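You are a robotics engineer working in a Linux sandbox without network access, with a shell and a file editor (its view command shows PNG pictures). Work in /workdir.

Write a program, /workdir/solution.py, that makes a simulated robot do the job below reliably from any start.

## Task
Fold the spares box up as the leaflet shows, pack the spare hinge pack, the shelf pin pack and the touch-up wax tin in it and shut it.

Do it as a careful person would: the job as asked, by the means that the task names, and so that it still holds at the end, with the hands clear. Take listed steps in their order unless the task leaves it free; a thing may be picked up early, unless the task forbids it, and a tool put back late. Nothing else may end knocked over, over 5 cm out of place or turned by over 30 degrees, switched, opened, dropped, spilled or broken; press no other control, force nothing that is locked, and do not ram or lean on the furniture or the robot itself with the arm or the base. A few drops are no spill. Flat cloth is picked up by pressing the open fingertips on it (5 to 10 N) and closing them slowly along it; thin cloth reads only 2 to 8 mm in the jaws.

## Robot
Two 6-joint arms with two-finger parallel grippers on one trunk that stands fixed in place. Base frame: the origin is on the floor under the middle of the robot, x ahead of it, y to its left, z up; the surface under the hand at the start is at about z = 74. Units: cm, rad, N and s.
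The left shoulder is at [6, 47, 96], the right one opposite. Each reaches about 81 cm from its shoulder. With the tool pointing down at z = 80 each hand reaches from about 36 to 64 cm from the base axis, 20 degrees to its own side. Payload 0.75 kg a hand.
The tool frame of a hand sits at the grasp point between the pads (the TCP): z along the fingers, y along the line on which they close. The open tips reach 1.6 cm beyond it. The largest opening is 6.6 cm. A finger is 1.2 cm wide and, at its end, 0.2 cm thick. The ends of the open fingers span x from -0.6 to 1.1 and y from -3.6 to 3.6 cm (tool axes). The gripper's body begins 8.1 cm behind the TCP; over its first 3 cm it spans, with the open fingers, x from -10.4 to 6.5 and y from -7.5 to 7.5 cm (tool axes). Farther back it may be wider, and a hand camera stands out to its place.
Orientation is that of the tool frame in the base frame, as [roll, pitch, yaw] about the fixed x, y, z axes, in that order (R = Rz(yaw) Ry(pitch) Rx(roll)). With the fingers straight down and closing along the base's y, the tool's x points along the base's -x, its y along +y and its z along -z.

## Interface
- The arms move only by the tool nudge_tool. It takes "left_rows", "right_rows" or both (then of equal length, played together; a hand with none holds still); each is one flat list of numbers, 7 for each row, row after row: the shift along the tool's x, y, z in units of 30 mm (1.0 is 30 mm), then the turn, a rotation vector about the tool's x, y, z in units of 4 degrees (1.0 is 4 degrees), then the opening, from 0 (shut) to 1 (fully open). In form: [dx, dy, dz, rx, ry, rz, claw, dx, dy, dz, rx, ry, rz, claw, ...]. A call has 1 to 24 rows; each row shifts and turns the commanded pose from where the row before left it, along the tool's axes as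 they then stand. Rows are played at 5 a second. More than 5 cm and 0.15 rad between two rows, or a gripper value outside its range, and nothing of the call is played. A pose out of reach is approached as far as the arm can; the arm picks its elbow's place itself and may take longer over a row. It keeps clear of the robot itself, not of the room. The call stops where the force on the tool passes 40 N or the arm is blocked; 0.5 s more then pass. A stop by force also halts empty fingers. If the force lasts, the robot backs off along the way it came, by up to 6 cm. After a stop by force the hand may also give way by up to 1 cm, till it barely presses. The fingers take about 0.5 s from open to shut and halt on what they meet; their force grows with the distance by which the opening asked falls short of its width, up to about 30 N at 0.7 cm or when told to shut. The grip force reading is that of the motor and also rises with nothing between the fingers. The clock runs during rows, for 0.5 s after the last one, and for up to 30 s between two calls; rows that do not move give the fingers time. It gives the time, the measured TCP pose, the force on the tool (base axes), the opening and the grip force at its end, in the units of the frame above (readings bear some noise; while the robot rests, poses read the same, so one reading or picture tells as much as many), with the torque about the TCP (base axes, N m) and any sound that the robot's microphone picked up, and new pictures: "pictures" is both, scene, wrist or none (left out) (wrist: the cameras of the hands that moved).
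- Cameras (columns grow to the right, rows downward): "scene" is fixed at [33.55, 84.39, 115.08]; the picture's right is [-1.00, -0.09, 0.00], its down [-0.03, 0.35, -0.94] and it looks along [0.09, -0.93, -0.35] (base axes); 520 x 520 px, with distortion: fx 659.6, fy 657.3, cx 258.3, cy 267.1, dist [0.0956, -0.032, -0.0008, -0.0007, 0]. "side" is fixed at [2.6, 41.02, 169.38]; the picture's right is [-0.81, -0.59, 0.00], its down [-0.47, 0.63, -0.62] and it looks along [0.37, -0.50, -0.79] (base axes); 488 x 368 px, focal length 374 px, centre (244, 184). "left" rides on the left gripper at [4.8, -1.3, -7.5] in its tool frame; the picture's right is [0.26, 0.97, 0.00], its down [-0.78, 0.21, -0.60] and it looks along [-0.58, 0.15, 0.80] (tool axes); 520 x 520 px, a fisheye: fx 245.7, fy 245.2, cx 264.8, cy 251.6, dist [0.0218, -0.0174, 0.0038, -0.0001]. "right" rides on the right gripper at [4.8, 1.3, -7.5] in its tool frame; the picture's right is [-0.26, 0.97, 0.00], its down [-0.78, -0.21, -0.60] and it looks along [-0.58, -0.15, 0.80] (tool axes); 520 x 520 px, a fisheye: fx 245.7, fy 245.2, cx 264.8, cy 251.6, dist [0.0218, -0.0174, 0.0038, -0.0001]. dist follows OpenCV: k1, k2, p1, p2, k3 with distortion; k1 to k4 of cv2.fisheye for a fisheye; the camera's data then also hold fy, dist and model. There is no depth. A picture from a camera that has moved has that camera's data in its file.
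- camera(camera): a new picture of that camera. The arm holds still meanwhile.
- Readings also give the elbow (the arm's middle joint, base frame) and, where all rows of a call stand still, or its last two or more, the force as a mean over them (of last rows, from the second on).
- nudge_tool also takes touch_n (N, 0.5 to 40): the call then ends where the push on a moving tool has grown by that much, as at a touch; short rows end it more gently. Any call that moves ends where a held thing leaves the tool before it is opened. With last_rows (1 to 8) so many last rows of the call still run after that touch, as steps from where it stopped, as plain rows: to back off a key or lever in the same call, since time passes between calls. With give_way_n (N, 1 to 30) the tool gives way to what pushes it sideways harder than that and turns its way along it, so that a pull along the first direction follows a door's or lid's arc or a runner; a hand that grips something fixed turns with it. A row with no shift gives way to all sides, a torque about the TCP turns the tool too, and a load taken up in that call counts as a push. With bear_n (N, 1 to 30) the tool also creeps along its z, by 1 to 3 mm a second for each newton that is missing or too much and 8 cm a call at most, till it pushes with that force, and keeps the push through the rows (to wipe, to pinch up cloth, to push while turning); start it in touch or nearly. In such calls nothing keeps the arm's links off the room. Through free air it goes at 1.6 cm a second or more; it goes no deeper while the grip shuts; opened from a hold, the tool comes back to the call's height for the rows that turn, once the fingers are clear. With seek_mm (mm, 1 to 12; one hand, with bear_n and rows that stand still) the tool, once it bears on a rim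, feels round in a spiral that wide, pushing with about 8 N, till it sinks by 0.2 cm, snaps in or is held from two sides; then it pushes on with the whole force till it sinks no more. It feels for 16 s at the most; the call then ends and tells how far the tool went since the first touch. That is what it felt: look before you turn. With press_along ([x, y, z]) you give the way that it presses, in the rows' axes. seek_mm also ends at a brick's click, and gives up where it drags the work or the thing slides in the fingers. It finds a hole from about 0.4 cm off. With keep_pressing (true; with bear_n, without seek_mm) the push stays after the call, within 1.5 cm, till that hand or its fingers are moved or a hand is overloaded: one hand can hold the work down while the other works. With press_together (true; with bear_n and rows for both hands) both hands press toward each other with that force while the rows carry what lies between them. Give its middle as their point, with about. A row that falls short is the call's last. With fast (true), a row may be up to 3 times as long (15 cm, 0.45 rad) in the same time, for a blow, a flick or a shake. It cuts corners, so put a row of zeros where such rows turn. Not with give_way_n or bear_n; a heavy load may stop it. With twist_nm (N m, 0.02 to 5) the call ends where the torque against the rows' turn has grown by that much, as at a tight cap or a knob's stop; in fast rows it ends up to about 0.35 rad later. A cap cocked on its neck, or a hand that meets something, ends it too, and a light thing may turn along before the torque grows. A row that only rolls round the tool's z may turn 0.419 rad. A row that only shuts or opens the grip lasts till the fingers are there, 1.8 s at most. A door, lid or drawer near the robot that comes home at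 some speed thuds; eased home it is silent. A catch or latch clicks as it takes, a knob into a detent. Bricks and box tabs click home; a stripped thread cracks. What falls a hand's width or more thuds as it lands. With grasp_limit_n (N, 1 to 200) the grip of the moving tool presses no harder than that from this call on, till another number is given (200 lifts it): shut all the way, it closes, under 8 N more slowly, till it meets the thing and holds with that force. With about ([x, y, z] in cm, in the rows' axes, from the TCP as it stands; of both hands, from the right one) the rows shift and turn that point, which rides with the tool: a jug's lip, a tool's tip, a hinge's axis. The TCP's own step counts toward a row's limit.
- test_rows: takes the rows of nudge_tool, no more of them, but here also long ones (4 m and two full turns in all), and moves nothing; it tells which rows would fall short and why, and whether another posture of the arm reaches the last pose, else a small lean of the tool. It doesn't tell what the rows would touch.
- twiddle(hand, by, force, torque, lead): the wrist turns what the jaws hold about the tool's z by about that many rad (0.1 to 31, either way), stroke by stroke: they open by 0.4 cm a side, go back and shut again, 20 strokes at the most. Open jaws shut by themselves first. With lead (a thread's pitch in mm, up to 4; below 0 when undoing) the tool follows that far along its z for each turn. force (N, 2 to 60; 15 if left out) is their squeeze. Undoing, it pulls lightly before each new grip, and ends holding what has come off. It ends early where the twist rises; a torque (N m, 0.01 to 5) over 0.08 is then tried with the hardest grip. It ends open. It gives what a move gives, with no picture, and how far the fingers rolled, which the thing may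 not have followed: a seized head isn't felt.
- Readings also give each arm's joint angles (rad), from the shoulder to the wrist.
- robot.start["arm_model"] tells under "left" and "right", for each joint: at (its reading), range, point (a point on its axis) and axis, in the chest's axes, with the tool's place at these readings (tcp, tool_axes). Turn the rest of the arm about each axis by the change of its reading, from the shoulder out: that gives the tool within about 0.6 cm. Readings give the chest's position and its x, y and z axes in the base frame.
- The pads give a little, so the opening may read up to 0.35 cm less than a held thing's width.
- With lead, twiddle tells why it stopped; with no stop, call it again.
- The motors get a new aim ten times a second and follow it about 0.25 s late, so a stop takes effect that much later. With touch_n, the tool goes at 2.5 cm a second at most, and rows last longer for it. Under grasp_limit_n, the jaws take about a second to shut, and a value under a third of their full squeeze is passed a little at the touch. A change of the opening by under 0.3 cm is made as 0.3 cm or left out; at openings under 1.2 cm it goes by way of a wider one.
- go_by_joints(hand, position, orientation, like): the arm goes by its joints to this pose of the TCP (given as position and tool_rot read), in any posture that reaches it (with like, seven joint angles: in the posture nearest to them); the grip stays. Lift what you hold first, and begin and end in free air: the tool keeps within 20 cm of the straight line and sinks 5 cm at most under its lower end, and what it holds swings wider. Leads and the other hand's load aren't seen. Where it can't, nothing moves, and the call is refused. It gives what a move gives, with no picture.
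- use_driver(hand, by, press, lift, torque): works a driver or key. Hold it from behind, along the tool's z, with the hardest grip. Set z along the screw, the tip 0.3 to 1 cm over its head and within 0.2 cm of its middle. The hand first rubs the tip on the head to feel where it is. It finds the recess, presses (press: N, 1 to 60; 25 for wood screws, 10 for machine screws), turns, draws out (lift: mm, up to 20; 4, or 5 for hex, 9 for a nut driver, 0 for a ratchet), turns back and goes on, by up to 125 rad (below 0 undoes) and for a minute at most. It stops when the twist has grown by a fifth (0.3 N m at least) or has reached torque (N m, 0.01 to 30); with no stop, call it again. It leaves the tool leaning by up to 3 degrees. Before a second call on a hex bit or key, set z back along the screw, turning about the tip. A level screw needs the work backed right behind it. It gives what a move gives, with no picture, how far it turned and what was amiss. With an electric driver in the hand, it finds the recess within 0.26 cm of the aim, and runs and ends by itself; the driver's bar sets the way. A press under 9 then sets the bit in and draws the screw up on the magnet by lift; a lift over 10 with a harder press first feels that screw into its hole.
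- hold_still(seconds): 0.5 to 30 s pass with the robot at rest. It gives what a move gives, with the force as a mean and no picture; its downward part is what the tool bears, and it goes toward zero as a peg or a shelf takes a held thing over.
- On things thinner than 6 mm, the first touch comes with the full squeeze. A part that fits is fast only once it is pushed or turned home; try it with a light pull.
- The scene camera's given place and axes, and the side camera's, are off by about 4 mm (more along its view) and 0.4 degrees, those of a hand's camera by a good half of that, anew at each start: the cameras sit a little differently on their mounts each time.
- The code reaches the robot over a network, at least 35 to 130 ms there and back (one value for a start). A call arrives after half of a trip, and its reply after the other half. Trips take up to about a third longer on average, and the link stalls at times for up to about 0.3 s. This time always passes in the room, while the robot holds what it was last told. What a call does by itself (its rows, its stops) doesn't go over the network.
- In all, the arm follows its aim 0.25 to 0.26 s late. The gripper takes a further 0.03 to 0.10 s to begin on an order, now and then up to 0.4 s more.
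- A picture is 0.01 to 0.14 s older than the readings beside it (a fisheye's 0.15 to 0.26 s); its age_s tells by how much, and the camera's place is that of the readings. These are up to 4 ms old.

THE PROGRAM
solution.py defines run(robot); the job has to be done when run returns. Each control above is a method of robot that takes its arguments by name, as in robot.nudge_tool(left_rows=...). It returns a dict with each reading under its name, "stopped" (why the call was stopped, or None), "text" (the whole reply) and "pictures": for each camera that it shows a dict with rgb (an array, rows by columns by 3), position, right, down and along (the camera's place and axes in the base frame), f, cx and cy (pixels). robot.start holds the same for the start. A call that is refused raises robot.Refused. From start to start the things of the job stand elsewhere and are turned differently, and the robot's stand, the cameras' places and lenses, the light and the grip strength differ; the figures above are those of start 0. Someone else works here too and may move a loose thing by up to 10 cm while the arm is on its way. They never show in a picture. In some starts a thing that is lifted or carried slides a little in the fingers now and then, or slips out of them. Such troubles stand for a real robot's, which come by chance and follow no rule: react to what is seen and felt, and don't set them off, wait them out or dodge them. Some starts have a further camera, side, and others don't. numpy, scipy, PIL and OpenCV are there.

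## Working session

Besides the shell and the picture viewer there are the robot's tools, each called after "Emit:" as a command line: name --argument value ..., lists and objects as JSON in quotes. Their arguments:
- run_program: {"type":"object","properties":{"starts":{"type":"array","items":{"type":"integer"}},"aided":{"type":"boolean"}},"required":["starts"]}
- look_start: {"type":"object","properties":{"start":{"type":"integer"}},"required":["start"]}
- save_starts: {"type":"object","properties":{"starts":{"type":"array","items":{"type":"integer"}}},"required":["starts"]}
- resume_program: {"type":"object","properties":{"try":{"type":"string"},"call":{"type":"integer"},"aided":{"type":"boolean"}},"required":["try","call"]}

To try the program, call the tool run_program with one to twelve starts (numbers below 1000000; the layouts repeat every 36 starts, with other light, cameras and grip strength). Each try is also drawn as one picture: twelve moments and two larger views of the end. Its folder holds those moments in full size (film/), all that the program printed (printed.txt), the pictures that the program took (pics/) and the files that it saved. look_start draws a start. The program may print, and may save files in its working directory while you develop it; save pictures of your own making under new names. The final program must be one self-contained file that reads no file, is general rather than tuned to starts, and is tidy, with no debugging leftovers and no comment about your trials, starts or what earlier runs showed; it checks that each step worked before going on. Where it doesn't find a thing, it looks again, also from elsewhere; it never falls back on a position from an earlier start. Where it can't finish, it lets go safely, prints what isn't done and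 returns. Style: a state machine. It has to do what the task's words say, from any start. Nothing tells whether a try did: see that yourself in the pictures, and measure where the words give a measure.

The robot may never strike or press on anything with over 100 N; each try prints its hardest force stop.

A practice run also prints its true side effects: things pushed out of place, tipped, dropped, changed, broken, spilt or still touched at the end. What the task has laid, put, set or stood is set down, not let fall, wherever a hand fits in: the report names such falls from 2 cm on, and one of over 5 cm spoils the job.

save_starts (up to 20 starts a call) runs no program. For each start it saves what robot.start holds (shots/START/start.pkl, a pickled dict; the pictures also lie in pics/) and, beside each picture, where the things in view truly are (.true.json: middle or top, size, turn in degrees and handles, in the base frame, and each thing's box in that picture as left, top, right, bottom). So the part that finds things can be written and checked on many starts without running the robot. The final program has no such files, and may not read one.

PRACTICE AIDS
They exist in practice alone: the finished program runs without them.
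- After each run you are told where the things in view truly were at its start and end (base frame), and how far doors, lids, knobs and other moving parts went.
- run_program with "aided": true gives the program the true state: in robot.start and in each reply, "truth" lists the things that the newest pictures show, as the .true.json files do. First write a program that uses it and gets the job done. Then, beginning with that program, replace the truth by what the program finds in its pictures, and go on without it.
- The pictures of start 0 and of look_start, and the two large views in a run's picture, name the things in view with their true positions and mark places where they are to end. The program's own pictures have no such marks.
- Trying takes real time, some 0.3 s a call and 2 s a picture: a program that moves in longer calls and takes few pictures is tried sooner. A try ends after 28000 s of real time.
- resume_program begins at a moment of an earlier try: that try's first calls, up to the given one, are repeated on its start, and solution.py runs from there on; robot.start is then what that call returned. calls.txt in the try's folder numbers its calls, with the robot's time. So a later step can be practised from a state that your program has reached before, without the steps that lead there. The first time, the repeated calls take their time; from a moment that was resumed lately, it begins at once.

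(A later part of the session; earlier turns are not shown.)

```bash
cd /workdir; cat src/d_room.py src/e_moves.py
```

```text
# ---------------------------------------------------------------------------------- the room

class Solid:
    """A convex obstacle: what lies behind all of its faces, each given by a normal and a point."""

    def __init__(self, *faces):
        self.normals = np.array([normal for normal, _ in faces])
        self.offsets = np.array([normal @ point for normal, point in faces])

    def gap(self, points, shifts=np.zeros((1, 3))):
        """The least distance of the points, for each shift of them."""
        inside = (self.normals @ points.T).astype(np.float32)[:, None]
        moved = (shifts @ self.normals.T - self.offsets).astype(np.float32).T[..., None]
        return (inside + moved).max(0).min(1, initial=99)


PLATFORM = Solid((X, 17 * X), (Z, 83.3 * Z), (-Z, 78.3 * Z))      # on which the arms stand

# corners of the gripper's rail, wrist, fisheye and camera mount, in tool axes from the tips
BODY = np.array([(x, y, -up) for xs, ys, ups in (
    ((-2.3, 2.3), (-7.5, -3.7, 3.7, 7.5), (9.1, 11.4)), ((-3.5, 3.5), (-4, 4), (15, 22)),
    ((6.5,), (-3, 3), (8.2, 12)), ((-5, -11), (-3, 3), (12.6, 16.6)))
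    for x in xs for y in ys for up in ups])


def hand_points(poses):
    return np.vstack([pose.p + np.vstack([finger(pose.w), finger(pose.w) * (1, -1, 1), BODY]) @ pose.R.T
                      for pose in poses])


def table_evidence(views, box, points):
    """How white (1) or wooden (-1) these points look on the whole, leaving the box aside."""
    total = count = 0
    for view in views:
        value = view.read(view.whiteness, view.project(points), order=0)
        value *= np.isinf(box.hits(view.eye, points).max(0))
        total, count = total + value, count + (value != 0)
    return total / np.maximum(count, 1)


def find_table_edge(views, box):
    """What lies short of the table's near edge, as an obstacle to anything that needs the table."""
    points = np.array([(x, y, TABLE) for x in np.arange(12, 40, .5) for y in np.arange(-40, 41, 2.)])
    white = table_evidence(views, box, points)
    white[SHAPE.label(box.local(points)) >= 0] = -1
    ways = [spin(Z, yaw) @ X for yaw in np.arange(-24, 25, 1.5)]
    _, way, x = max(((np.sum(white[(points - x * X) @ way < 0]), way, x)
                     for way in ways for x in np.arange(6, 38, .5)), key=lambda edge: edge[0])
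    return Solid((way, x * X))


def find_leaflet(views, box):
    """The leaflet, which stands like an easel behind the box, from its white lower border."""
    across = np.linspace(-20, 20, 21)
    inside = [(h * .4, s, h) for s in across for h in (.4, 1.)] + \
             [(h * .4, s, h) for s in (-20.3, 20.3) for h in range(2, 12)]
    outside = [(d, s, 0) for s in across for d in (-.5, -1.5)] + \
              [(h * .4, s, h) for s in (-22.5, 22.5) for h in np.arange(.5, 5.5, .5)]
    points = np.array(inside + outside)
    signs = np.repeat([1, -1], [len(inside), len(outside)])
    images = []
    for view in views:
        blank = np.zeros(view.blind.shape, np.uint8)
        for k, panel in enumerate(PANELS.values()):
            corners = np.column_stack([panel.outline, 0 * panel.outline[:, 0]])
            cv2.fillPoly(blank, [view.project(corners @ box.turns[k].T + box.shifts[k]).astype(np.int32)], 1)
        images.append(np.where(cv2.dilate(blank, np.ones((5, 5))), -1, view.whiteness))
    best = np.array([64., 0, 0])
    for reach, steps in (((22, 30, 32), (1.5, 3, 4)), ((1.5, 3, 4), (.3, .6, .8))):
        xs, ys, yaws = (np.arange(c - r, c + r + .01, s) for c, r, s in zip(best, reach, steps))
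        feet = np.array([(x, y, TABLE) for x in xs for y in ys])
        scores = np.array([sum(view.read(image, view.project(feet[:, None] + points @ spin(Z, yaw).T), order=0)
                               for view, image in zip(views, images)) @ signs for yaw in yaws])
        yaw, foot = np.unravel_index(scores.argmax(), scores.shape)
        best = np.array([*feet[foot, :2], yaws[yaw]])
    if scores.max() < .3 * len(points) * len(views):
        return None
    foot, (back, along, _) = np.array([*best[:2], TABLE]), spin(Z, best[2]).T
    return Solid((Z * sin(19) - back * cos(19), foot), (along, foot + 21.5 * along),
                 (-along, foot - 21.5 * along), (back, foot + 20 * back), (Z, foot + 27 * Z))


class Item:
    """A thing to be packed: its looks, its place in the box and where it was last seen."""

    def __init__(self, name, size, berth, tint):
        self.name, self.size, self.berth, self.tint = name, size, berth, tint
        self.round = size[0] == size[1]
        self.centre, self.yaw, self.lying, self.error = None, 0., size, np.inf

    def corners(self, centre, yaw, lying, lowest=0.):
        """The corners of the item, standing on `centre` with this length, width and height."""
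        plan = [(x, y) for x in (-1, 1) for y in (-1, 1)]
        if self.round:
            plan = [(cos(a), sin(a)) for a in range(0, 360, 20)]
        points = np.array([(x / 2, y / 2, z) for x, y in plan for z in (lowest, 1)])
        return centre + (points * lying) @ spin(Z, yaw).T

    def points(self):
        return self.corners(self.centre, self.yaw, self.lying)

    def solid(self):
        length, width, _ = spin(Z, self.yaw).T * np.array(self.lying)[:, None] / 2
        return Solid((Z, self.centre + self.lying[2] * Z),
                     *((unit(way), self.centre + way) for way in (length, -length, width, -width)))

    def outlines(self, view):
        """The convex outlines (pixels) of the patches of the item's colour."""
        red, green, blue = np.log(view.colour + .03).transpose(2, 0, 1)
        mask = (self.tint(red - green, blue - green) & (view.hidden == 0)).astype(np.uint8)
        mask = cv2.morphologyEx(mask, cv2.MORPH_CLOSE, np.ones((5, 5)))
        patches = cv2.findContours(mask, cv2.RETR_EXTERNAL, cv2.CHAIN_APPROX_SIMPLE)[0]
        hulls = sorted(map(cv2.convexHull, patches), key=cv2.contourArea)[-3:]
        return [hull[:, 0].astype(float) for hull in hulls if cv2.contourArea(hull) > 60]

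    def sighting(self, view):
        """The best fit of the item's shape to a patch: error (cm), centre, yaw and how it lies.

        Blur shrinks a patch a little all round, and glare or a finger may take a corner off it.
        """
        ways = np.array([(cos(a), sin(a)) for a in range(0, 360, 15)]).T
        length, width, height = self.size
        shapes = [(self.size, 0, 0), (self.size, 1, 0)] if self.round else \
            [(self.size, 0, 0), ((length, height, width), 0, .05), ((width, height, length), 0, .05)]
        best = np.inf, None, 0, None
        for outline in self.outlines(view):
            flat = view.on_plane(outline, TABLE + height)
            middle, (a, b), yaw = cv2.minAreaRect(flat[:, :2].astype(np.float32))
            if not (12 < middle[0] < 90 and abs(middle[1]) < 75 and max(a, b) < 2.5 * length):
                continue
            scale = np.linalg.norm(view.eye - flat.mean(0)) / view.focus[0]
            for lying, lowest, odds in shapes:
                def excess(place):
                    corners = self.corners(np.array([*place[:2], TABLE]), place[2], lying, lowest)
                    pixels = (view.project(corners) @ ways).max(0) - (outline @ ways).max(0)
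                    return scale * (pixels - np.clip(np.median(pixels), 0, 3))

                def misfit(place):
                    gaps = excess(place)
                    return np.minimum(gaps, .2 * np.arctan(gaps / .2))

                for start in (yaw, yaw + 90)[:1 if self.round else 2]:
                    fit = least_squares(misfit, [*middle, start], x_scale=[1, 1, 10], max_nfev=20)
                    gaps = np.sort(excess(fit.x))
                    error = np.sqrt(np.mean(gaps[:18] ** 2)) + .02 * gaps[-1] + odds
                    if error < best[0]:
                        best = error, np.array([*fit.x[:2], TABLE]), fit.x[2], lying
        return best

    def spot(self, view):
        """Notes the item's place if the picture shows it better than the pictures before."""
        sighting = self.sighting(view)
        if sighting[0] < min(self.error, .9):
            self.error, self.centre, self.yaw, self.lying = sighting


def is_blue(red, blue):
    return (red < -.12) & (blue > .12)


def is_red(red, blue):
    return red > .42


def is_green(red, blue):
    return (red < -.1) & (blue < .03) & (blue > red - .03)


def items():
    return [Item("spare hinge pack", (9.5, 5., 2.4), (3.6, 0), is_blue),
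            Item("shelf pin pack", (6., 4.2, 2.2), (-3.8, -3.4), is_red),
            Item("touch-up wax tin", (4.8, 4.8, 2.4), (-3.8, 3.7), is_green)]


# ---------------------------------------------------------------------------------- moves
# Each move takes the box as last seen and a hand, and begins and ends in free air. `end` is -1 for
# the hand that works from the front wall's end of the box and 1 for the one at the lid's end.

def raised(pose, height):
    """The pose with its tips at this height over the table."""
    return pose._replace(p=np.array([*pose.p[:2], TABLE + height]))


def press(box, hand, end, v, lean, force=18., u=0., z=CARD):
    """Puts the shut fingertips on the card and keeps pressing. It ends in touch."""
    def at(height):
        return box.hand(u, v, height + .6 * sin(lean), (0, -end), lean)

    hand.go(at(z + 8))
    hand.go(at(z + 1), step=1.5, rest=0)
    hand.go(at(z), step=.3, rest=0)
    hand.bear(-force * Z)


def clamp(box, hand, end, u, v, lean):
    """Grips a standing side at its foot and keeps pressing it on the table. It ends in touch."""
    def at(height, w):
        return box.hand(9.65 * u, v, height + .6 * sin(lean), (0, -end), lean, w)

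    hand.go(at(8, 4.5))
    hand.go(at(1.2, 4.5), step=1.5, rest=0)
    hand.go(at(.8, 4.5), at(.8, 0), grasp_limit_n=200)
    hand.go(at(CARD, 0), step=.3, rest=0)
    hand.bear(-16 * Z)


def let_go(hand):
    """Ends a press or a clamp."""
    hand.bear(0 * Z)
    if hand.width > .1:
        hand.grip(3)
    hand.shift(9 * Z, step=1.5, rest=0)


def waypoints(box, place):
    far = max(np.linalg.norm((place - box.place)[:2]) / 1.2, abs(place[2] - box.place[2]) / 3, 1)
    return [box.moved(box.place + t * (place - box.place)) for t in span(0, 1, 1 / far)]


def drag(box, hand, place, end, v, lean):
    """Shifts the flat blank under the fingertips; this can't turn it."""
    press(box, hand, end, v, lean, 10)
    way = np.array([*(place - box.place)[:2], 0])
    hand.load = -10 * Z + 3 * unit(way)
    hand.shift(way, step=.7, rest=2)
    hand.bear(0 * Z)
    hand.shift(9 * Z, step=1.5, rest=0)


def slide(box, hand, place, u, v, camera, lean):
    """Takes a standing wall by its faces and slides the box to a place."""
    hand.go(box.hand(u, v, 9, camera, lean, 4.5))
    hand.go(box.hand(u, v, 3, camera, lean, 4.5), step=1.2, rest=0)
    hand.grip(0, rest=2, grasp_limit_n=200)
    hand.play([stop.hand(u, v, 3, camera, lean) for stop in waypoints(box, place)], rest=2)
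    hand.grip(3.5)
    hand.shift(6 * Z, step=1.5, rest=0)


def prise(box, hand, name, camera, along, dip):
    """Pins the card beside a crease with one finger, and prises the panel up with the other.

    Rolled back by `dip` degrees, the hand has one tip on the card and the other on the table.
    """
    cut, rest = Section(box, name, camera, along), box[name]
    edge = cut.length * cos(rest) + CARD / 2 * sin(rest)
    above = cut.hand(cut.at(1.5, 8), 0, OPEN)
    hand.go(above)
    hand.go(*(cut.hand(cut.at(edge + .55, z), -6, OPEN, 1) for z in (8, 1.5)), step=1.2, rest=0)
    hand.go(cut.hand(cut.at(edge + .55, .7), -6, OPEN, 1), step=.4)
    hand.settle(cut.out, .2)
    hand.go(*(cut.hand(cut.at(edge + x, z), -6, OPEN, 1) for x, z in ((.55, -.1), (-.2, 0))), step=.25, rest=2)
    pivot = cut.at((hand.pose.p - cut.origin) @ cut.out - OPEN / 2, .2)
    hand.relax()
    hand.load = -28 * Z
    pinch = [cut.hand(pivot, roll, OPEN - .1, -1)._replace(w=w) for roll, w in
             ((-dip, 6.2), (-dip, 6.2), (.4 - dip, 5.8), (.9 - dip, 5.8), (0, 5.4), (2, 5.4))]
    hand.play([cut.hand(pivot, -dip, OPEN, -1)] * 5 + pinch, rest=0, grasp_limit_n=10)
    w = hand.width
    hand.play([cut.hand(pivot + .15 * sin(roll) * Z, roll, w, -1)._replace(w=0) for roll in span(2, 52, 4.2)],
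              rest=0)
    if hand.width > 2.5 and hand.squeeze > 3:
        hand.play([cut.hand(pivot, roll, w, -1)._replace(w=hand.width - .6) for roll in span(52, 19, 6)], rest=0)
        hand.relax()
        hand.play([hand.aim] * 2 + [hand.aim._replace(w=OPEN)] * 2, rest=0)
    hand.relax()
    hand.shift(2 * Z, step=.6, rest=0)
    hand.go(above, step=1.5, rest=0)


def fold_over(box, hand, name, camera, along, lean, top, dwell):
    """Leads a raised panel over with one pad, far past upright, since the card springs back."""
    cut, rest, w = Section(box, name, camera, along), box[name], 6.5
    R, radius = box.hand(0, 0, 0, camera, lean).R, cut.length - 1.3

    def at(angle, clear=0.):
        x, z = radius * cos(angle), CARD / 2 + radius * sin(angle) - CARD / 2 * cos(angle)
        if angle <= 90:
            x = cut.length * cos(angle)
            z = max(.7, cut.length * sin(angle) - np.interp(angle, (30, 90), (2, 1.2)))
        return Pose(cut.at(x + CARD / 2 * sin(angle) + clear - w / 2, z), R, w)

    hand.go(raised(at(rest, .9), 8))
    hand.go(at(rest, .9), step=1.2, rest=0)
    hand.go(at(rest), step=.4, rest=0)
    hand.play([at(angle) for angle in span(rest, 95, 5)], rest=0)
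    hand.load = 5 * cut.way(205)
    hand.play([at(angle) for angle in span(95, top - 12, 5)], rest=0)
    hand.load = 4 * cut.way(top + 90)
    hand.play([at(angle) for angle in span(top - 12, top, 3)], rest=2)
    hand.settle(cut.way(top + 90), .15, 0)
    hand.wait(dwell)
    hand.relax()
    hand.play([at(angle) for angle in span(top, min(75, top - 70), 7)], rest=0)
    hand.go(raised(hand.aim, 8), rest=0)


def sweep_ear(box, hand, name, lean, top):
    """Sweeps an ear of a standing side into the box with the back of the shut fingers."""
    u, v = np.sign(PANELS[name].crease[:2])

    def at(angle):
        clear = 1.15 * abs(cos(angle)) + 1.2 * abs(sin(angle)) + CARD / 2
        return box.hand(u * (9.65 - 3.8 * sin(angle) + clear * cos(angle)),
                        v * (8.32 + 3.8 * cos(angle) + clear * sin(angle)), 3.3, (0, -v), lean)

    angle = box[name] - 20
    hand.go(raised(at(angle), 8))
    hand.go(at(angle), step=1.2, rest=0)
    for goal in (max(100, angle + 10), top):
        hand.load = 3 * box.way(-u * cos(goal - 15), -v * sin(goal - 15))
        hand.play([at(a) for a in span(angle, goal, 6)])
        angle = goal
    hand.wait(15)
    hand.relax()
    hand.play([at(a) for a in span(top, 60, 8)], rest=0)
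    hand.go(raised(hand.aim, 8), rest=0)


def wall_section(box):
    """The front wall's crease, its points at a radius and angle, and where the inner wall ends."""
    cut = Section(box, "front wall", (-1, 0))
    _, v, z = box.local(box.folded(np.array([[0, -19.55, CARD / 2]])))[0]
    return cut, lambda radius, angle: cut.at(0, CARD / 2) + radius * cut.way(angle), (-8.65 - v, z)


def lift_front_wall(box, hand):
    """Takes the raised inner wall by its faces and swings the front wall up by it."""
    cut, arc, _ = wall_section(box)

    def at(angle, w, clear=0.):
        slope = np.interp(angle, (0, 75), (50, 100))
        return cut.hand(arc(6, angle) + (3.1 + clear) * cut.way(slope), slope - 90, w)

    hand.go(at(0, OPEN, 6))
    hand.go(at(0, OPEN), step=.8, rest=0)
    hand.go(at(0, 0), rest=4, grasp_limit_n=200)
    hand.play([at(angle, 0) for angle in span(0, 75, 4)])
    hand.wait(2)
    hand.play([at(angle, 0) for angle in span(75, 40, 5)], rest=0)
    hand.go(at(40, 5), at(40, 5, 4), step=1., rest=0)


def break_wall_top(box, hand):
    """Grips the wall deep by its faces and rolls the wrist, which breaks its stiff top crease."""
    cut, arc, (x, z) = wall_section(box)
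    slowly = dict(step=.7, angle=4, rest=0, grasp_limit_n=200)
    hand.go(cut.hand(cut.at(x + .1, z + 2), -20, 5))
    hand.go(*(cut.hand(arc(4.6, a), roll, w) for a, roll, w in
              ((42, -20, 4), (42, -20, 2), (45, -20, 0), (45, -19, 0))), **slowly)
    hand.go(cut.hand(arc(4.8, 35), 0), cut.hand(arc(5, 25), 20), **slowly)
    hand.load = -3 * Z
    hand.go(cut.hand(arc(5.1, 17), 35), cut.hand(arc(5.1, 15), 48), **slowly)
    hand.wait(8)
    hand.relax()
    hand.go(cut.hand(arc(5.3, 26), 15), cut.hand(arc(5.5, 28), 15, 5), **slowly)
    hand.go(cut.hand(cut.at(7.2, 2.2), 0, OPEN, 1), cut.hand(cut.at(7.2, 10), 0, OPEN, 1), step=1., rest=0)


def roll_wall_over(box, hand):
    """Leads the front wall up with the outer finger and the inner wall down with the inner one."""
    cut, arc, _ = wall_section(box)
    slowly = dict(step=.7, angle=4, rest=0, grasp_limit_n=200)
    hand.go(cut.hand(cut.at(7.2, 10), 0, OPEN, 1))
    hand.go(cut.hand(cut.at(7.2, 2.2), 0, OPEN, 1), cut.hand(cut.at(6, 1.8), -25, OPEN, 1), **slowly)
    hand.go(*(cut.hand(arc(4.7, a) + CARD / 2 * cut.way(a - 90), np.interp(a, (30, 85), (-25, -40)), OPEN, 1)
              for a in (25, 45, 60, 75, 88)), **slowly)
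    for x, z, roll, w, less, load in ((.2, 4.8, -40, 4.2, 0, 0), (.14, 4.8, -20, 3.8, 0, 0),
                                      (.14, 4.6, 0, 3.4, .1, 2), (.2, 2.5, 0, 3.3, 0, 2), (.2, .75, 0, 3.3, 0, 0),
                                      (.14, .75, 0, 2.4, .3, 0), (.14, .75, 0, 1, 1, 0)):
        hand.load = -load * Z
        hand.go(cut.hand(cut.at(x, z), roll, w, 1)._replace(w=w - less), **slowly)
    hand.grip(0, rest=3)
    hand.grip(2.5)
    hand.shift(8 * Z, step=1., rest=0)


def lock_wall(box, hand, height, roll):
    """Squeezes the doubled wall and rocks it, so that its tabs click into their slots."""
    cut = Section(box, "front wall", (-1, 0))
    hand.go(cut.hand(cut.at(-.35, 9), 0, 5))
    hand.go(cut.hand(cut.at(-.35, height), 0, 5), step=1., rest=0)
    hand.grip(0, rest=3, grasp_limit_n=200)
    hand.go(cut.hand(hand.aim.p, roll), angle=2, rest=2)
    hand.go(cut.hand(hand.aim.p, 0), angle=2)
    hand.grip(3)
    hand.shift(7 * Z, step=1.2, rest=0)


def lid_section(box):
    """The back wall's crease, and where the lid ends as a radius and an angle about it."""
    _, v, z = box.local(box.folded(np.array([[0, 30.2, CARD / 2]])))[0] - (0, 8.65, CARD / 2)
    return Section(box, "back wall", (-1, 0)), np.hypot(v, z), np.degrees(np.arctan2(z, v))


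def on_flap_faces(cut, radius, angle, slope, w=0., out=2.2):
    """The jaws across the flap, which leaves the lid's end (at a radius and angle) at a slope."""
    return cut.hand(cut.at(0, CARD / 2) + radius * cut.way(angle) + out * cut.way(slope), slope - 90, w)


def take_flap(box, hand, slope):
    """Grips the flap by its faces. It ends in touch."""
    def at(w, out):
        return on_flap_faces(*lid_section(box), slope, w, out)

    hand.go(at(OPEN, 9))
    hand.go(at(OPEN, 3.1), step=.8)
    hand.go(at(1.5, 3.1), rest=3, grasp_limit_n=200)
    hand.go(at(1.5, 2.2), step=.4)
    hand.grip(0, rest=3)


def raise_back_wall(box, hand):
    """Stands the back wall and the lid up, then lays them back so that the lid can be worked."""
    cut, first = lid_section(box)[0], max(50, box["flap"])
    take_flap(box, hand, first)
    arc = [on_flap_faces(cut, 21.62, angle, np.interp(angle, (0, 92), (first, 80)))
           for angle in np.linspace(0, 92, 32)]
    hand.play(arc, rest=2)
    hand.wait(2)
    hand.play(arc[::-1])
    hand.wait(15)
    hand.go(*(on_flap_faces(cut, 21.62, 0, first, 3, out) for out in (2.2, 8)), step=1., rest=0)


def crease_lid(box, hand):
    """Lifts the lid off the pinned back wall, so that it stays far enough up to get under it."""
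    cut, rest, flap = Section(box, "lid", (-1, 0)), box["lid"], box["flap"]
    take_flap(box, hand, rest + flap)

    def at(angle, w=0., out=2.2):
        return on_flap_faces(cut, 16.32, angle, min(angle + flap, 112), w, out)

    hand.play([at(angle) for angle in span(rest, 58, 3)])
    hand.wait(8)
    hand.play([at(angle) for angle in span(58, 25, 4)])
    hand.go(at(25, 5), at(25, 5, 8), rest=0)


def stand_lid_up(box, hand):
    """Gets under the lid's end and swings it upright."""
    cut, radius, rest = lid_section(box)
    x, z = max(radius * cos(rest), 17), np.clip(radius * sin(rest) - 2.5, .45, 4)
    lean, first, reach = min(62, 46 + 5 * z), np.degrees(np.arctan2(z, x - 1)), np.hypot(z, x - 1)

    def at(angle):
        r = np.interp(angle, (first, first + 12, 65), (reach, reach - 2, 14))
        return cut.hand(cut.at(0, CARD / 2) + r * cut.way(angle) + .2 * cut.way(angle - 90),
                        -np.interp(angle, (first, first + 12, 50, 90), (lean, 66, 66, 50)))

    hand.go(cut.hand(cut.at(x + 3.5, z + 10), -lean))
    hand.go(cut.hand(cut.at(x + 3.5, z), -lean), cut.hand(cut.at(x - 1, z), -lean), step=1.2)
    hand.play([at(angle) for angle in span(first, 89, 3)], rest=2)


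def astride_fold(box, gap):
    """Open jaws on the fold between back wall and lid, with the lid `gap` degrees from shut.

    The upper finger brings the lid down, and the back wall up with it. The lower one passes the
    fold well outside, then closes in to keep the back wall upright.
    """
    cut = lid_section(box)[0]
    fold = cut.at(0, CARD / 2) + 5.3 * cut.way(min(90, 123 - gap))
    lean = np.interp(gap, (0, 10, 20, 36, 50), (30, 32, 36.5, 46, 42))
    return cut.hand(fold + 5 * cut.way(180 - gap) + CARD / 2 * cut.way(90 - gap), -lean,
                    np.interp(gap, (28, 36), (5.95, 6.5)), -1)


def lid_gap(box):
    """By how many degrees the lid is short of level."""
    return 180 - box["back wall"] - box["lid"]


def bring_lid_over(box, hand, gap):
    """Brings the lid over till it is `gap` degrees from shut. It ends in touch."""
    astride = astride_fold(box, 68)
    stand_lid_up(box, hand)
    hand.go(Pose(astride.p - OPEN / 2 * lid_section(box)[0].way(-42), astride.R, 0), astride, step=1.)
    hand.play([astride_fold(box, g) for g in span(68, gap, 2.5)], rest=3)


def on_flap(box, gap, flap, radius):
    """Shut fingers with their upper corner on the flap, at a radius from its crease."""
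    cut = lid_section(box)[0]
    p = cut.at(0, 5.44) + 16.32 * cut.way(180 - gap) + radius * cut.way(180 - gap + flap)
    p = p + CARD / 2 * cut.way(90 - gap + flap) - box.way(0, .4, .4)
    return box.hand(*box.local(p), (0, 1), 45)


def press_home(box, hand, deeper=0.):
    """Presses the lid's end down flush with the walls, and holds it there till the creases take it."""
    def at(z):
        return box.hand(0, -5.8, z + .6 * sin(30), (0, 1), 30)

    hand.go(at(14))
    hand.go(at(9), step=1.5, rest=0)
    hand.go(at(5.45 - deeper), step=.4)
    hand.settle(Z, .15)
    hand.wait(20)
    hand.relax()
    hand.go(at(14), step=1.2, rest=0)


def tuck_reach(box, hand):
    """The poses that the hand at the front needs for tucking the flap in."""
    hand.go(*(on_flap(box, *pose) for pose in ((28, 20, 4), (26, 108, 3.1), (10, 108, 1.6))))
```

```bash
cd /workdir; cat src/f_bench.py
```

```text
# ---------------------------------------------------------------------------------- the bench

EYE = np.array([4.8, 0, -9.1])      # about where a hand's camera is, in tool axes from the tips
REACH = 59.                         # from shoulder to wrist, with the elbow still well bent
HOME = np.array([38., -4, 0])       # where the box is within easy reach of both hands
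WALL, COVER = ("front wall", "wall top", "inner wall"), ("back wall", "lid", "flap")
NOTHING = np.zeros((0, 3))
WALL_GRIPS = {"front wall": (0, -8.33, ((-1, 0), (1, 0))),
              "near side": (-9.65, 0, ((0, 1), (0, -1))), "far side": (9.65, 0, ((0, 1), (0, -1)))}


class Act:
    """A move with the hand that is to make it."""

    def __init__(self, move, hand, *details):
        self.move, self.hand, self.details = move, hand, details

    def creases(self):
        """The creases that the move works."""
        if self.move in (lift_front_wall, break_wall_top, roll_wall_over):
            return WALL[::2]
        if self.move in (raise_back_wall, crease_lid, bring_lid_over):
            return COVER
        return [detail for detail in self.details if isinstance(detail, str)]

    def poses(self, box):
        ghost = Ghost()
        self.move(box, ghost, *self.details)
        return ghost.poses


Plan = namedtuple("Plan", "cost carrier in_the_way")


def peering(eye, target, camera):
    """The open hand with its camera at `eye`, pointing at the target."""
    R = axes(np.subtract(target, eye), camera)
    return Pose(eye - R @ EYE, R, OPEN)


class Bench:
    """What is on the table, and how to get about, look at things and find room to work."""

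    def __init__(self, robot):
        self.rig = Rig(robot)
        self.tracker = Tracker(self.rig.hands)
        self.items = items()
        self.solids, self.edge, self.bare = [PLATFORM], None, None
        self.views = {}         # each hand's newest picture
        self.holders = set()    # the hands that are holding the box
        self.packed = set()

    @property
    def box(self):
        return self.tracker.box

    @property
    def loose(self):
        return [item for item in self.items if item.centre is not None and item not in self.packed]

    def hand(self, end):
        """The hand on the side of the front wall (-1) or of the lid (1)."""
        return self.rig.hands[0 if end * self.tracker.flip > 0 else 1]

    def other(self, hand):
        return self.rig.hands[hand is self.rig.hands[0]]

    # ------------------------------------------------------------------ getting about

    def relief(self, without=None):
        """A function that gives the height of the highest thing near each of some points."""
        points = np.vstack([self.box.cloud()] + [item.points() for item in self.items
                                                 if item.centre is not None and item is not without])
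        heights = np.full((200, 200), TABLE, np.float32)

        def cells(at):
            return tuple(np.clip(np.rint(at[:, :2] + (50, 100)), 0, 199).astype(int).T)

        np.maximum.at(heights, cells(points), points[:, 2])
        heights = cv2.dilate(heights, cv2.getStructuringElement(cv2.MORPH_ELLIPSE, (7, 7)))
        return lambda at: heights[cells(at)]

    def clearance(self, hand, points):
        """By how much these points of a hand keep off the furniture and the other hand."""
        other = self.other(hand)
        elbow, wrist = other.forward(other.angles + other.offset)[2][2:4]
        body = np.vstack([hand_points([other.pose]), np.linspace(elbow, wrist, 10)])
        return min(cKDTree(body).query(points)[0].min() - 3,
                   *(solid.gap(points)[0] - .8 for solid in self.solids))

    def route(self, hand, goal, item=None, cargo=NOTHING):
        """A path through free air to above the goal, as low as the things on the table allow."""
        start, relief = hand.aim, self.relief(item)
        ways = [[start, goal]]
        for x, z in ((34, 0), (28, 0), (34, 90), (28, 98)):
            stops = [pose._replace(p=np.array([x, pose.p[1], max(z, start.p[2], goal.p[2])]))
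                     for pose in (start, goal)]
            ways += [[start, stops[0], stops[1], goal],
                     [start, stops[0], stops[0]._replace(R=goal.R), goal],
                     [start, stops[1]._replace(R=start.R), stops[1], goal]]
        best = min(-.7, self.clearance(hand, hand_points([start])) - .5), None
        for stops in ways:
            try:
                path = [start] + [pose for a, b in zip(stops, stops[1:]) for pose in hand.sweep(a, b)]
            except Fault:
                continue
            clouds = [np.vstack([hand_points([pose]), pose.p + cargo @ pose.R.T]) for pose in path]
            heights = maximum_filter1d([pose.p[2] + (relief(cloud) + 1.2 - cloud[:, 2]).max()
                                        for pose, cloud in zip(path, clouds)], 3)
            rises = [max(0, height - pose.p[2]) * Z for height, pose in zip(heights, path)]
            path = [pose._replace(p=pose.p + rise) for pose, rise in zip(path, rises)]
            if all(hand.inverse(pose) is not None for pose in path):
                clear = self.clearance(hand, np.vstack([c + r for c, r in zip(clouds, rises)][1:]))
                best = max(best, (clear, path), key=lambda way: way[0])
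                if clear > 0:
                    break
        if best[1] is None:
            raise Fault(f"no free way for the {hand.name} hand to {np.round(goal.p)}")
        return best[1]

    def travel(self, hand, goal):
        if strides(hand.aim, goal, .3, 1) > 1 or hand.aim.w != goal.w:
            hand.play(self.route(hand, goal) + [goal], rest=0)

    def park(self, hand):
        if hand not in self.holders:
            side = np.sign(hand.shoulder[1])
            self.travel(hand, Pose(np.array([30, 40 * side, 96]), axes(-Z, -X), OPEN))

    def free(self, hand):
        """Lets go of the card and draws the hand back into free air."""
        hand.relax()
        points = hand_points([hand.pose])
        with suppress(Fault):
            if (points[:, 2] - self.relief()(points)).min() < 2 or hand.width > .1 and hand.squeeze > 3:
                hand.grip(min(OPEN, hand.width + 2 * (hand.width > .1)), rest=3)
                hand.shift(7 * unit(Z - hand.aim.R[:, 2]), step=1.)
        with suppress(Fault):
            hand.anchor()

    # ------------------------------------------------------------------ looking

    def picture(self, hand):
        aim = hand.aim
        hand.play([aim], rest=2)
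        if strides(hand.pose, aim, .8, 3) > 1:
            hand.anchor()
            hand.go(aim, rest=3)
        picture = self.rig.robot.camera(camera=hand.name)["pictures"][hand.name]
        self.views[hand] = View(hand, picture, hand in self.views and self.views[hand].tones)
        return self.views[hand]

    def vantages(self, hand, target, distance, tilts):
        """Poses in free air from which the hand's camera sees the target, each with its joints' way there."""
        box, relief, now = self.box, self.relief(), hand.angles + hand.offset
        for tilt in tilts:
            for bearing in range(0, 360, 60) if tilt else [0]:
                eye = target + distance * box.way(sin(tilt) * sin(bearing), sin(tilt) * cos(bearing), cos(tilt))
                for camera in ((-1, 0), (0, 1), (0, -1), (1, 0)):
                    pose = peering(eye, target, box.way(*camera))
                    q, points = hand.inverse(pose), hand_points([pose])
                    if (q is not None and q[4] > .4 and abs(q[5]) < 2.6 and self.clearance(hand, points) > 1
                            and (points[:, 2] - relief(points)).min() > 1.5):
                        yield pose, np.abs(q - now).sum()

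    def tour(self, hand, ranked, count):
        """Takes pictures from the first few of these poses that differ well from each other."""
        been = []
        for pose in ranked:
            if len(been) < count and all(strides(pose, old, 8, 50) > 1 for old in been):
                try:
                    path = self.route(hand, pose)
                except Fault:
                    continue
                been.append(pose)
                hand.play(path + [pose], rest=0)
                yield self.picture(hand)

    def knows(self, names):
        return all(self.tracker.doubt(name) < SURE for name in names)

    def look(self, hand, *names, here=True):
        """Finds the box's place and the angles of these creases; from elsewhere if need be."""
        if here and self.tracker.see(self.picture(hand)) and self.knows(names):
            return
        box = self.box
        rim = box.rim()[0][np.isin(SHAPE.panel, [0, *map(NAMES.index, names)])]
        target = (2 * rim[-len(rim) // 3:].mean(0) + box.origin) / 3 if names else box.at(0, 0, 3)
        for hand in [hand] + [self.other(hand)] * (not self.holders):
            self.park(self.other(hand))
            for distance in (23, 33):
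                options = [(self.tracker.worth(self.views[hand].imagined(pose), names) - .5 * way, pose)
                           for pose, way in self.vantages(hand, target, distance, (0, 20, 40))]
                options.sort(key=lambda option: -option[0])
                for view in self.tour(hand, [pose for _, pose in options], 2):
                    if self.tracker.see(view, 13) and self.knows(names):
                        return
        raise Fault("can't make out the " + (" and the ".join(names) or "box"))

    def perform(self, act):
        """Goes to where a move begins, makes sure of the box's place from there, and makes it."""
        self.park(self.other(act.hand))
        self.travel(act.hand, act.poses(self.box)[0])
        if not self.tracker.see(self.picture(act.hand)):
            self.look(act.hand, here=False)
        if self.slack([act], self.box)[0] < -1.4 or not self.feasible([act], self.box, .02):
            raise Fault("the box has been moved")
        self.travel(act.hand, act.poses(self.box)[0])
        box = self.box
        self.tracker.loosen(.25 if self.holders else .5, {})
        try:
            act.move(box, act.hand, *act.details)
        except Fault:
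            self.tracker.loosen(1, dict.fromkeys(act.creases(), 20))
            raise

    @contextmanager
    def holding(self, act):
        """One hand holds the box down meanwhile."""
        self.perform(act)
        self.holders.add(act.hand)
        yield
        lifted = act.hand.aim._replace(p=act.hand.aim.p + 9 * Z)
        if self.clearance(act.hand, hand_points([act.hand.aim, lifted])) < 1:
            self.park(self.other(act.hand))
        let_go(act.hand)
        self.holders.remove(act.hand)

    # ------------------------------------------------------------------ finding room

    def traces(self, acts, box, stops=()):
        """The points that the box and the hands pass, and those of them that need the table."""
        hands = [hand_points(poses[::max(1, len(poses) // 14)] + poses[-1:])
                 for poses in (act.poses(box) for act in acts)]
        hands = np.vstack(hands + [NOTHING])
        feet = [place.at(u, v) for place in (box, *stops) for u in (-7, 7) for v in (-8, 14)]
        return (np.vstack([hands, *(place.cloud()[::2] for place in (box, *stops))]),
                np.vstack([hands[hands[:, 2] < TABLE + .7], feet]))

    def slack(self, acts, box, shifts=np.zeros((1, 3)), stops=()):
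        """For each shift of the box, how many cm of room and reach these acts have to spare."""
        points, low = self.traces(acts, box, stops)
        spare = [solid.gap(points, shifts) - 1.1 for solid in self.solids] + [self.edge.gap(low, shifts) - 1]
        for act in acts:
            hand = act.hand
            wrists = np.array([pose.p - hand.hand * pose.R[:, 2] for pose in act.poses(box)]) - hand.shoulder
            spare.append(REACH - np.linalg.norm(wrists + shifts[:, None], axis=2).max(1))
        return np.min(spare, 0)

    def feasible(self, acts, box, margin=.08):
        """Whether the joints' ranges allow these acts, with a margin (rad)."""
        angles = (act.hand.inverse(pose, margin) for act in acts for pose in act.poses(box))
        return all(q is not None and q[4] > .12 + margin for q in angles)

    def in_the_way(self, acts, box, stops=()):
        points = self.traces(acts, box, stops)[0]
        return {item for item in self.loose if item.solid().gap(points)[0] < 1.2}

    def carriers(self, place):
        """The acts that might take the box to a place."""
        box = self.box
        walls = [name for name in WALL_GRIPS if 75 < box[name] < 105]
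        if "front wall" in walls:
            walls = ["front wall"]
        for lean in (0, 20):
            for end in (-1, 1):
                for u, v, cameras in map(WALL_GRIPS.get, walls):
                    for camera in cameras:
                        yield Act(slide, self.hand(end), place, u, v, camera, lean)
        if not walls:
            for v, lean in ((6, 12), (6, 28), (0, 20), (12, 20), (-6, 20), (18, 20)):
                for end in (-1, 1):
                    yield Act(drag, self.hand(end), place, end, v, lean)

    def plan(self, acts):
        """The cheapest way to get room for these acts: where to take the box and what to put aside."""
        box = self.box
        best = Plan(np.inf, None, set())
        spare = self.slack(acts, box)[0]
        if spare > -.8 and self.feasible(acts, box):
            blocking = self.in_the_way(acts, box)
            best = Plan(8 * len(blocking) + 40 * max(0, -spare), None, blocking)
            if best.cost == 0:
                return best
        turnable = any(75 < box[name] < 105 for name in WALL_GRIPS)
        shifts = np.array([(x, y, 0) for x in np.arange(27, 52, .75) for y in np.arange(-28, 22, 2.)])
        options = []
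        for yaw in np.arange(-36, 37, 4.) if turnable else box.place[2:]:
            turned = box.moved([0, 0, yaw])
            places, spare = shifts + (0, 0, yaw), self.slack(acts, turned, shifts)
            points = self.traces(acts, turned)[0]
            costs = (2 + 4 * np.maximum(0, 1.5 - spare) + 40 * np.maximum(0, -spare)
                     + sum(8 * (item.solid().gap(points, shifts) < 2) for item in self.loose)
                     + .1 * np.linalg.norm((places - box.place) * (1, 1, .3), axis=1)
                     + .15 * np.linalg.norm((places - HOME * (1, box.flip, 1)) * (1, 1, .5), axis=1))
            options += [(cost, place) for cost, place, fits in zip(costs, places, spare > -.8) if fits]
        for cost, place in sorted(options, key=lambda option: option[0])[:120:2]:
            if cost < best.cost and self.feasible(acts, box.moved(place)):
                stops = waypoints(box, place)[::-3]
                carrier = next((act for act in self.carriers(place)
                                if self.slack([act], box, stops=stops)[0] > min(0, self.slack([], box)[0]) - .4
                                and self.feasible([act], box)), None)
                if carrier:
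                    there = self.in_the_way(acts, box.moved(place))
                    underway = self.in_the_way([carrier], box, stops)
                    best = min(best, Plan(cost + 8 * len(underway - there), carrier, there | underway),
                               key=lambda plan: plan.cost)
        return best

    def arrange(self, *acts):
        """Puts the box where these acts can be done, and anything that is in the way aside."""
        if not acts:
            return
        for _ in range(6):
            plan = self.plan(acts)
            if plan.cost == np.inf:
                raise Fault("no room to work")
            for item in plan.in_the_way:
                self.put_aside(item)
            if not plan.carrier:
                return
            self.perform(plan.carrier)
            self.tracker.mean[PLACE] = plan.carrier.details[0]
            self.tracker.forget(PLACE, [2, 2, 6])
            self.look(plan.carrier.hand)
        raise Fault("the box won't go where there is room")

    # ------------------------------------------------------------------ the loose things

    def sweep_table(self, hand):
        """Pictures of the table from high up: the middle, the back, the front and the hand's own end."""
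        side = np.sign(hand.shoulder[1])
        self.park(self.other(hand))
        for eye, target in (((33, 8, 114), (39, 0)), ((35, 12, 114), (58, 0)), ((33, 14, 112), (24, 4)),
                            ((34, 38, 114), (37, 42)), ((38, 38, 114), (62, 38))):
            self.travel(hand, peering(np.array(eye) * (1, side, 1), (target[0], target[1] * side, TABLE), -X))
            yield self.picture(hand)

    def sight(self, item, view):
        """Whether the picture shows the item well enough to grasp it."""
        self.tracker.place_camera(view)
        item.error = np.inf
        item.spot(view)
        return item.error < .15

    def locate(self, item):
        """Finds an item: where it was last seen, else all over the table."""
        for _ in range(3):
            if item.centre is not None:
                hand = self.nearest(item)
                self.park(self.other(hand))
                for distance in (24, 34):
                    options = sorted(self.vantages(hand, item.centre, distance, (0, 20, 38)),
                                     key=lambda option: option[1] + 5 * option[0].R[2, 2])
                    before = item.centre
                    if any(self.sight(item, view) for view in self.tour(hand, [pose for pose, _ in options], 2)):
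                        return
                if item.error < np.inf and np.linalg.norm(item.centre - before) > 3:
                    continue
            item.error = np.inf
            for hand in self.rig.hands:
                for view in self.sweep_table(hand):
                    item.spot(view)
        raise Fault("can't find the " + item.name)

    def nearest(self, item):
        return min(self.rig.hands, key=lambda hand: np.linalg.norm(hand.shoulder - item.centre))

    def grasps(self, item, hand):
        """The poses in which the hand can take the item across its width, the most upright first."""
        others = [other.solid() for other in self.loose if other is not item]
        card = cKDTree(self.box.cloud())
        out = unit((item.centre - hand.shoulder) * (1, 1, 0))
        for lean in range(0, 41, 8):
            found = []
            for yaw in item.yaw + np.arange(0, 360, 30 if item.round else 180):
                along, across, _ = spin(Z, yaw).T
                fingers = (along * np.sign(along @ out) * sin(lean) + across * (across @ out) * sin(lean / 4)
                           - Z * cos(lean))
                height = max(.6, item.lying[2] - 2.2) + .6 * sin(lean)
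                pose = Pose(item.centre + height * Z, axes(fingers, along), OPEN)
                points, q = hand_points([pose]), hand.inverse(pose)
                if (q is not None and abs(q[5]) < 2.8 and self.clearance(hand, points) > 0
                        and np.linalg.norm(pose.p - hand.hand * pose.R[:, 2] - hand.shoulder) < REACH + .5):
                    room = min(card.query(points)[0].min() - .5, *(s.gap(points)[0] for s in others), 1)
                    found.append((abs(q[5]) - 4 * room, pose))
            if found:
                return [pose for _, pose in sorted(found, key=lambda option: option[0])]
        raise Fault("can't reach the " + item.name)

    def pick(self, item, hand):
        """Takes hold of an item, after a last look from right above it."""
        self.park(self.other(hand))
        for _ in range(4):
            aimed, before = self.grasps(item, hand)[0], item.centre
            above = aimed._replace(p=aimed.p - 9 * aimed.R[:, 2])
            self.travel(hand, above)
            if not self.sight(item, self.picture(hand)):
                self.locate(item)
                self.park(self.other(hand))
            if np.linalg.norm(item.centre - before) < 1.5:
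                break
        else:
            raise Fault(f"the {item.name} won't keep still")
        self.travel(hand, above)
        grasp = min(self.grasps(item, hand), key=lambda pose: strides(pose, aimed, 1, 1))
        hand.go(grasp._replace(p=grasp.p - (item.lying[2] + 1) * grasp.R[:, 2]))
        hand.settle(grasp.R[:, :2].T, .2)
        hand.go(grasp, step=.8)
        hand.grip(0, rest=4, grasp_limit_n=20)
        hand.relax()
        if not -.8 < hand.width - item.lying[1] < .5:
            raise Fault("missed the " + item.name)

    def carry(self, item, hand, goal):
        """Carries the held item low over the table and sets it down with the hand at `goal`."""
        start, width = hand.aim, hand.width
        cargo = (item.points() - start.p) @ start.R
        path = self.route(hand, goal, item, cargo)
        try:
            hand.play(path + glide(path[-1], [goal._replace(p=goal.p + Z)], 1.2), rest=1, carrying=True)
            hand.settle((X, Y), .2)
            hand.go(goal, step=.3, carrying=True)
        finally:
            shift = goal.R @ start.R.T
            item.centre = (hand.pose.p + shift @ (item.centre - start.p)) * (1, 1, 0) + TABLE * Z
            item.yaw += np.degrees(turn_of(shift)[2])
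        if hand.width < width - 1:
            raise Fault("lost the " + item.name)
        hand.grip(min(OPEN, width + 1), rest=3)
        hand.relax()
        hand.shift(-8 * goal.R[:, 2], step=1.2, rest=0)

    @contextmanager
    def in_hand(self, item, hand):
        """Picks an item up, and puts it back if it can't be set down as planned."""
        self.pick(item, hand)
        origin = hand.aim
        try:
            yield
        except Fault:
            if hand.squeeze > 3 and hand.width > item.lying[1] - 1:
                self.carry(item, hand, origin)
            raise

    def put_aside(self, item):
        """Sets an item down on bare table, out of the way of the box and within easy reach."""
        self.locate(item)
        hand = self.nearest(item)
        with self.in_hand(item, hand):
            self.carry(item, hand, self.free_spot(item, hand))

    def free_spot(self, item, hand):
        start = hand.aim
        taken = cKDTree(np.vstack([self.box.cloud(), *(o.points() for o in self.loose if o is not item)]))
        ring = np.array([(7 * cos(a), 7 * sin(a), 0) for a in range(0, 360, 30)])
        spots = [np.array([x, y * np.sign(hand.shoulder[1]), TABLE])
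                 for x in range(30, 56, 3) for y in range(24, 60, 3)]
        spots = [spot for spot in spots if (self.bare.query(spot + ring)[0] < 1).mean() > .85
                 and taken.query(spot)[0] > 9.5 and all(solid.gap(spot + ring + 6 * Z)[0] > 3 for solid in self.solids)]
        spots.sort(key=lambda spot: .15 * np.linalg.norm(spot - item.centre) - min(abs(spot[1]), 50))
        along = unit(start.R[:, 0] * (1, 1, 0))
        level = axes(start.R[:, 2] - np.cross(Z, along) * (np.cross(Z, along) @ start.R[:, 2]), along)
        for spot in spots:
            goal = Pose(spot + (start.p - item.centre), level, 0)
            if hand.inverse(goal) is not None and self.clearance(hand, hand_points([goal])) > 0:
                return goal
        raise Fault("nowhere to put the " + item.name)
```

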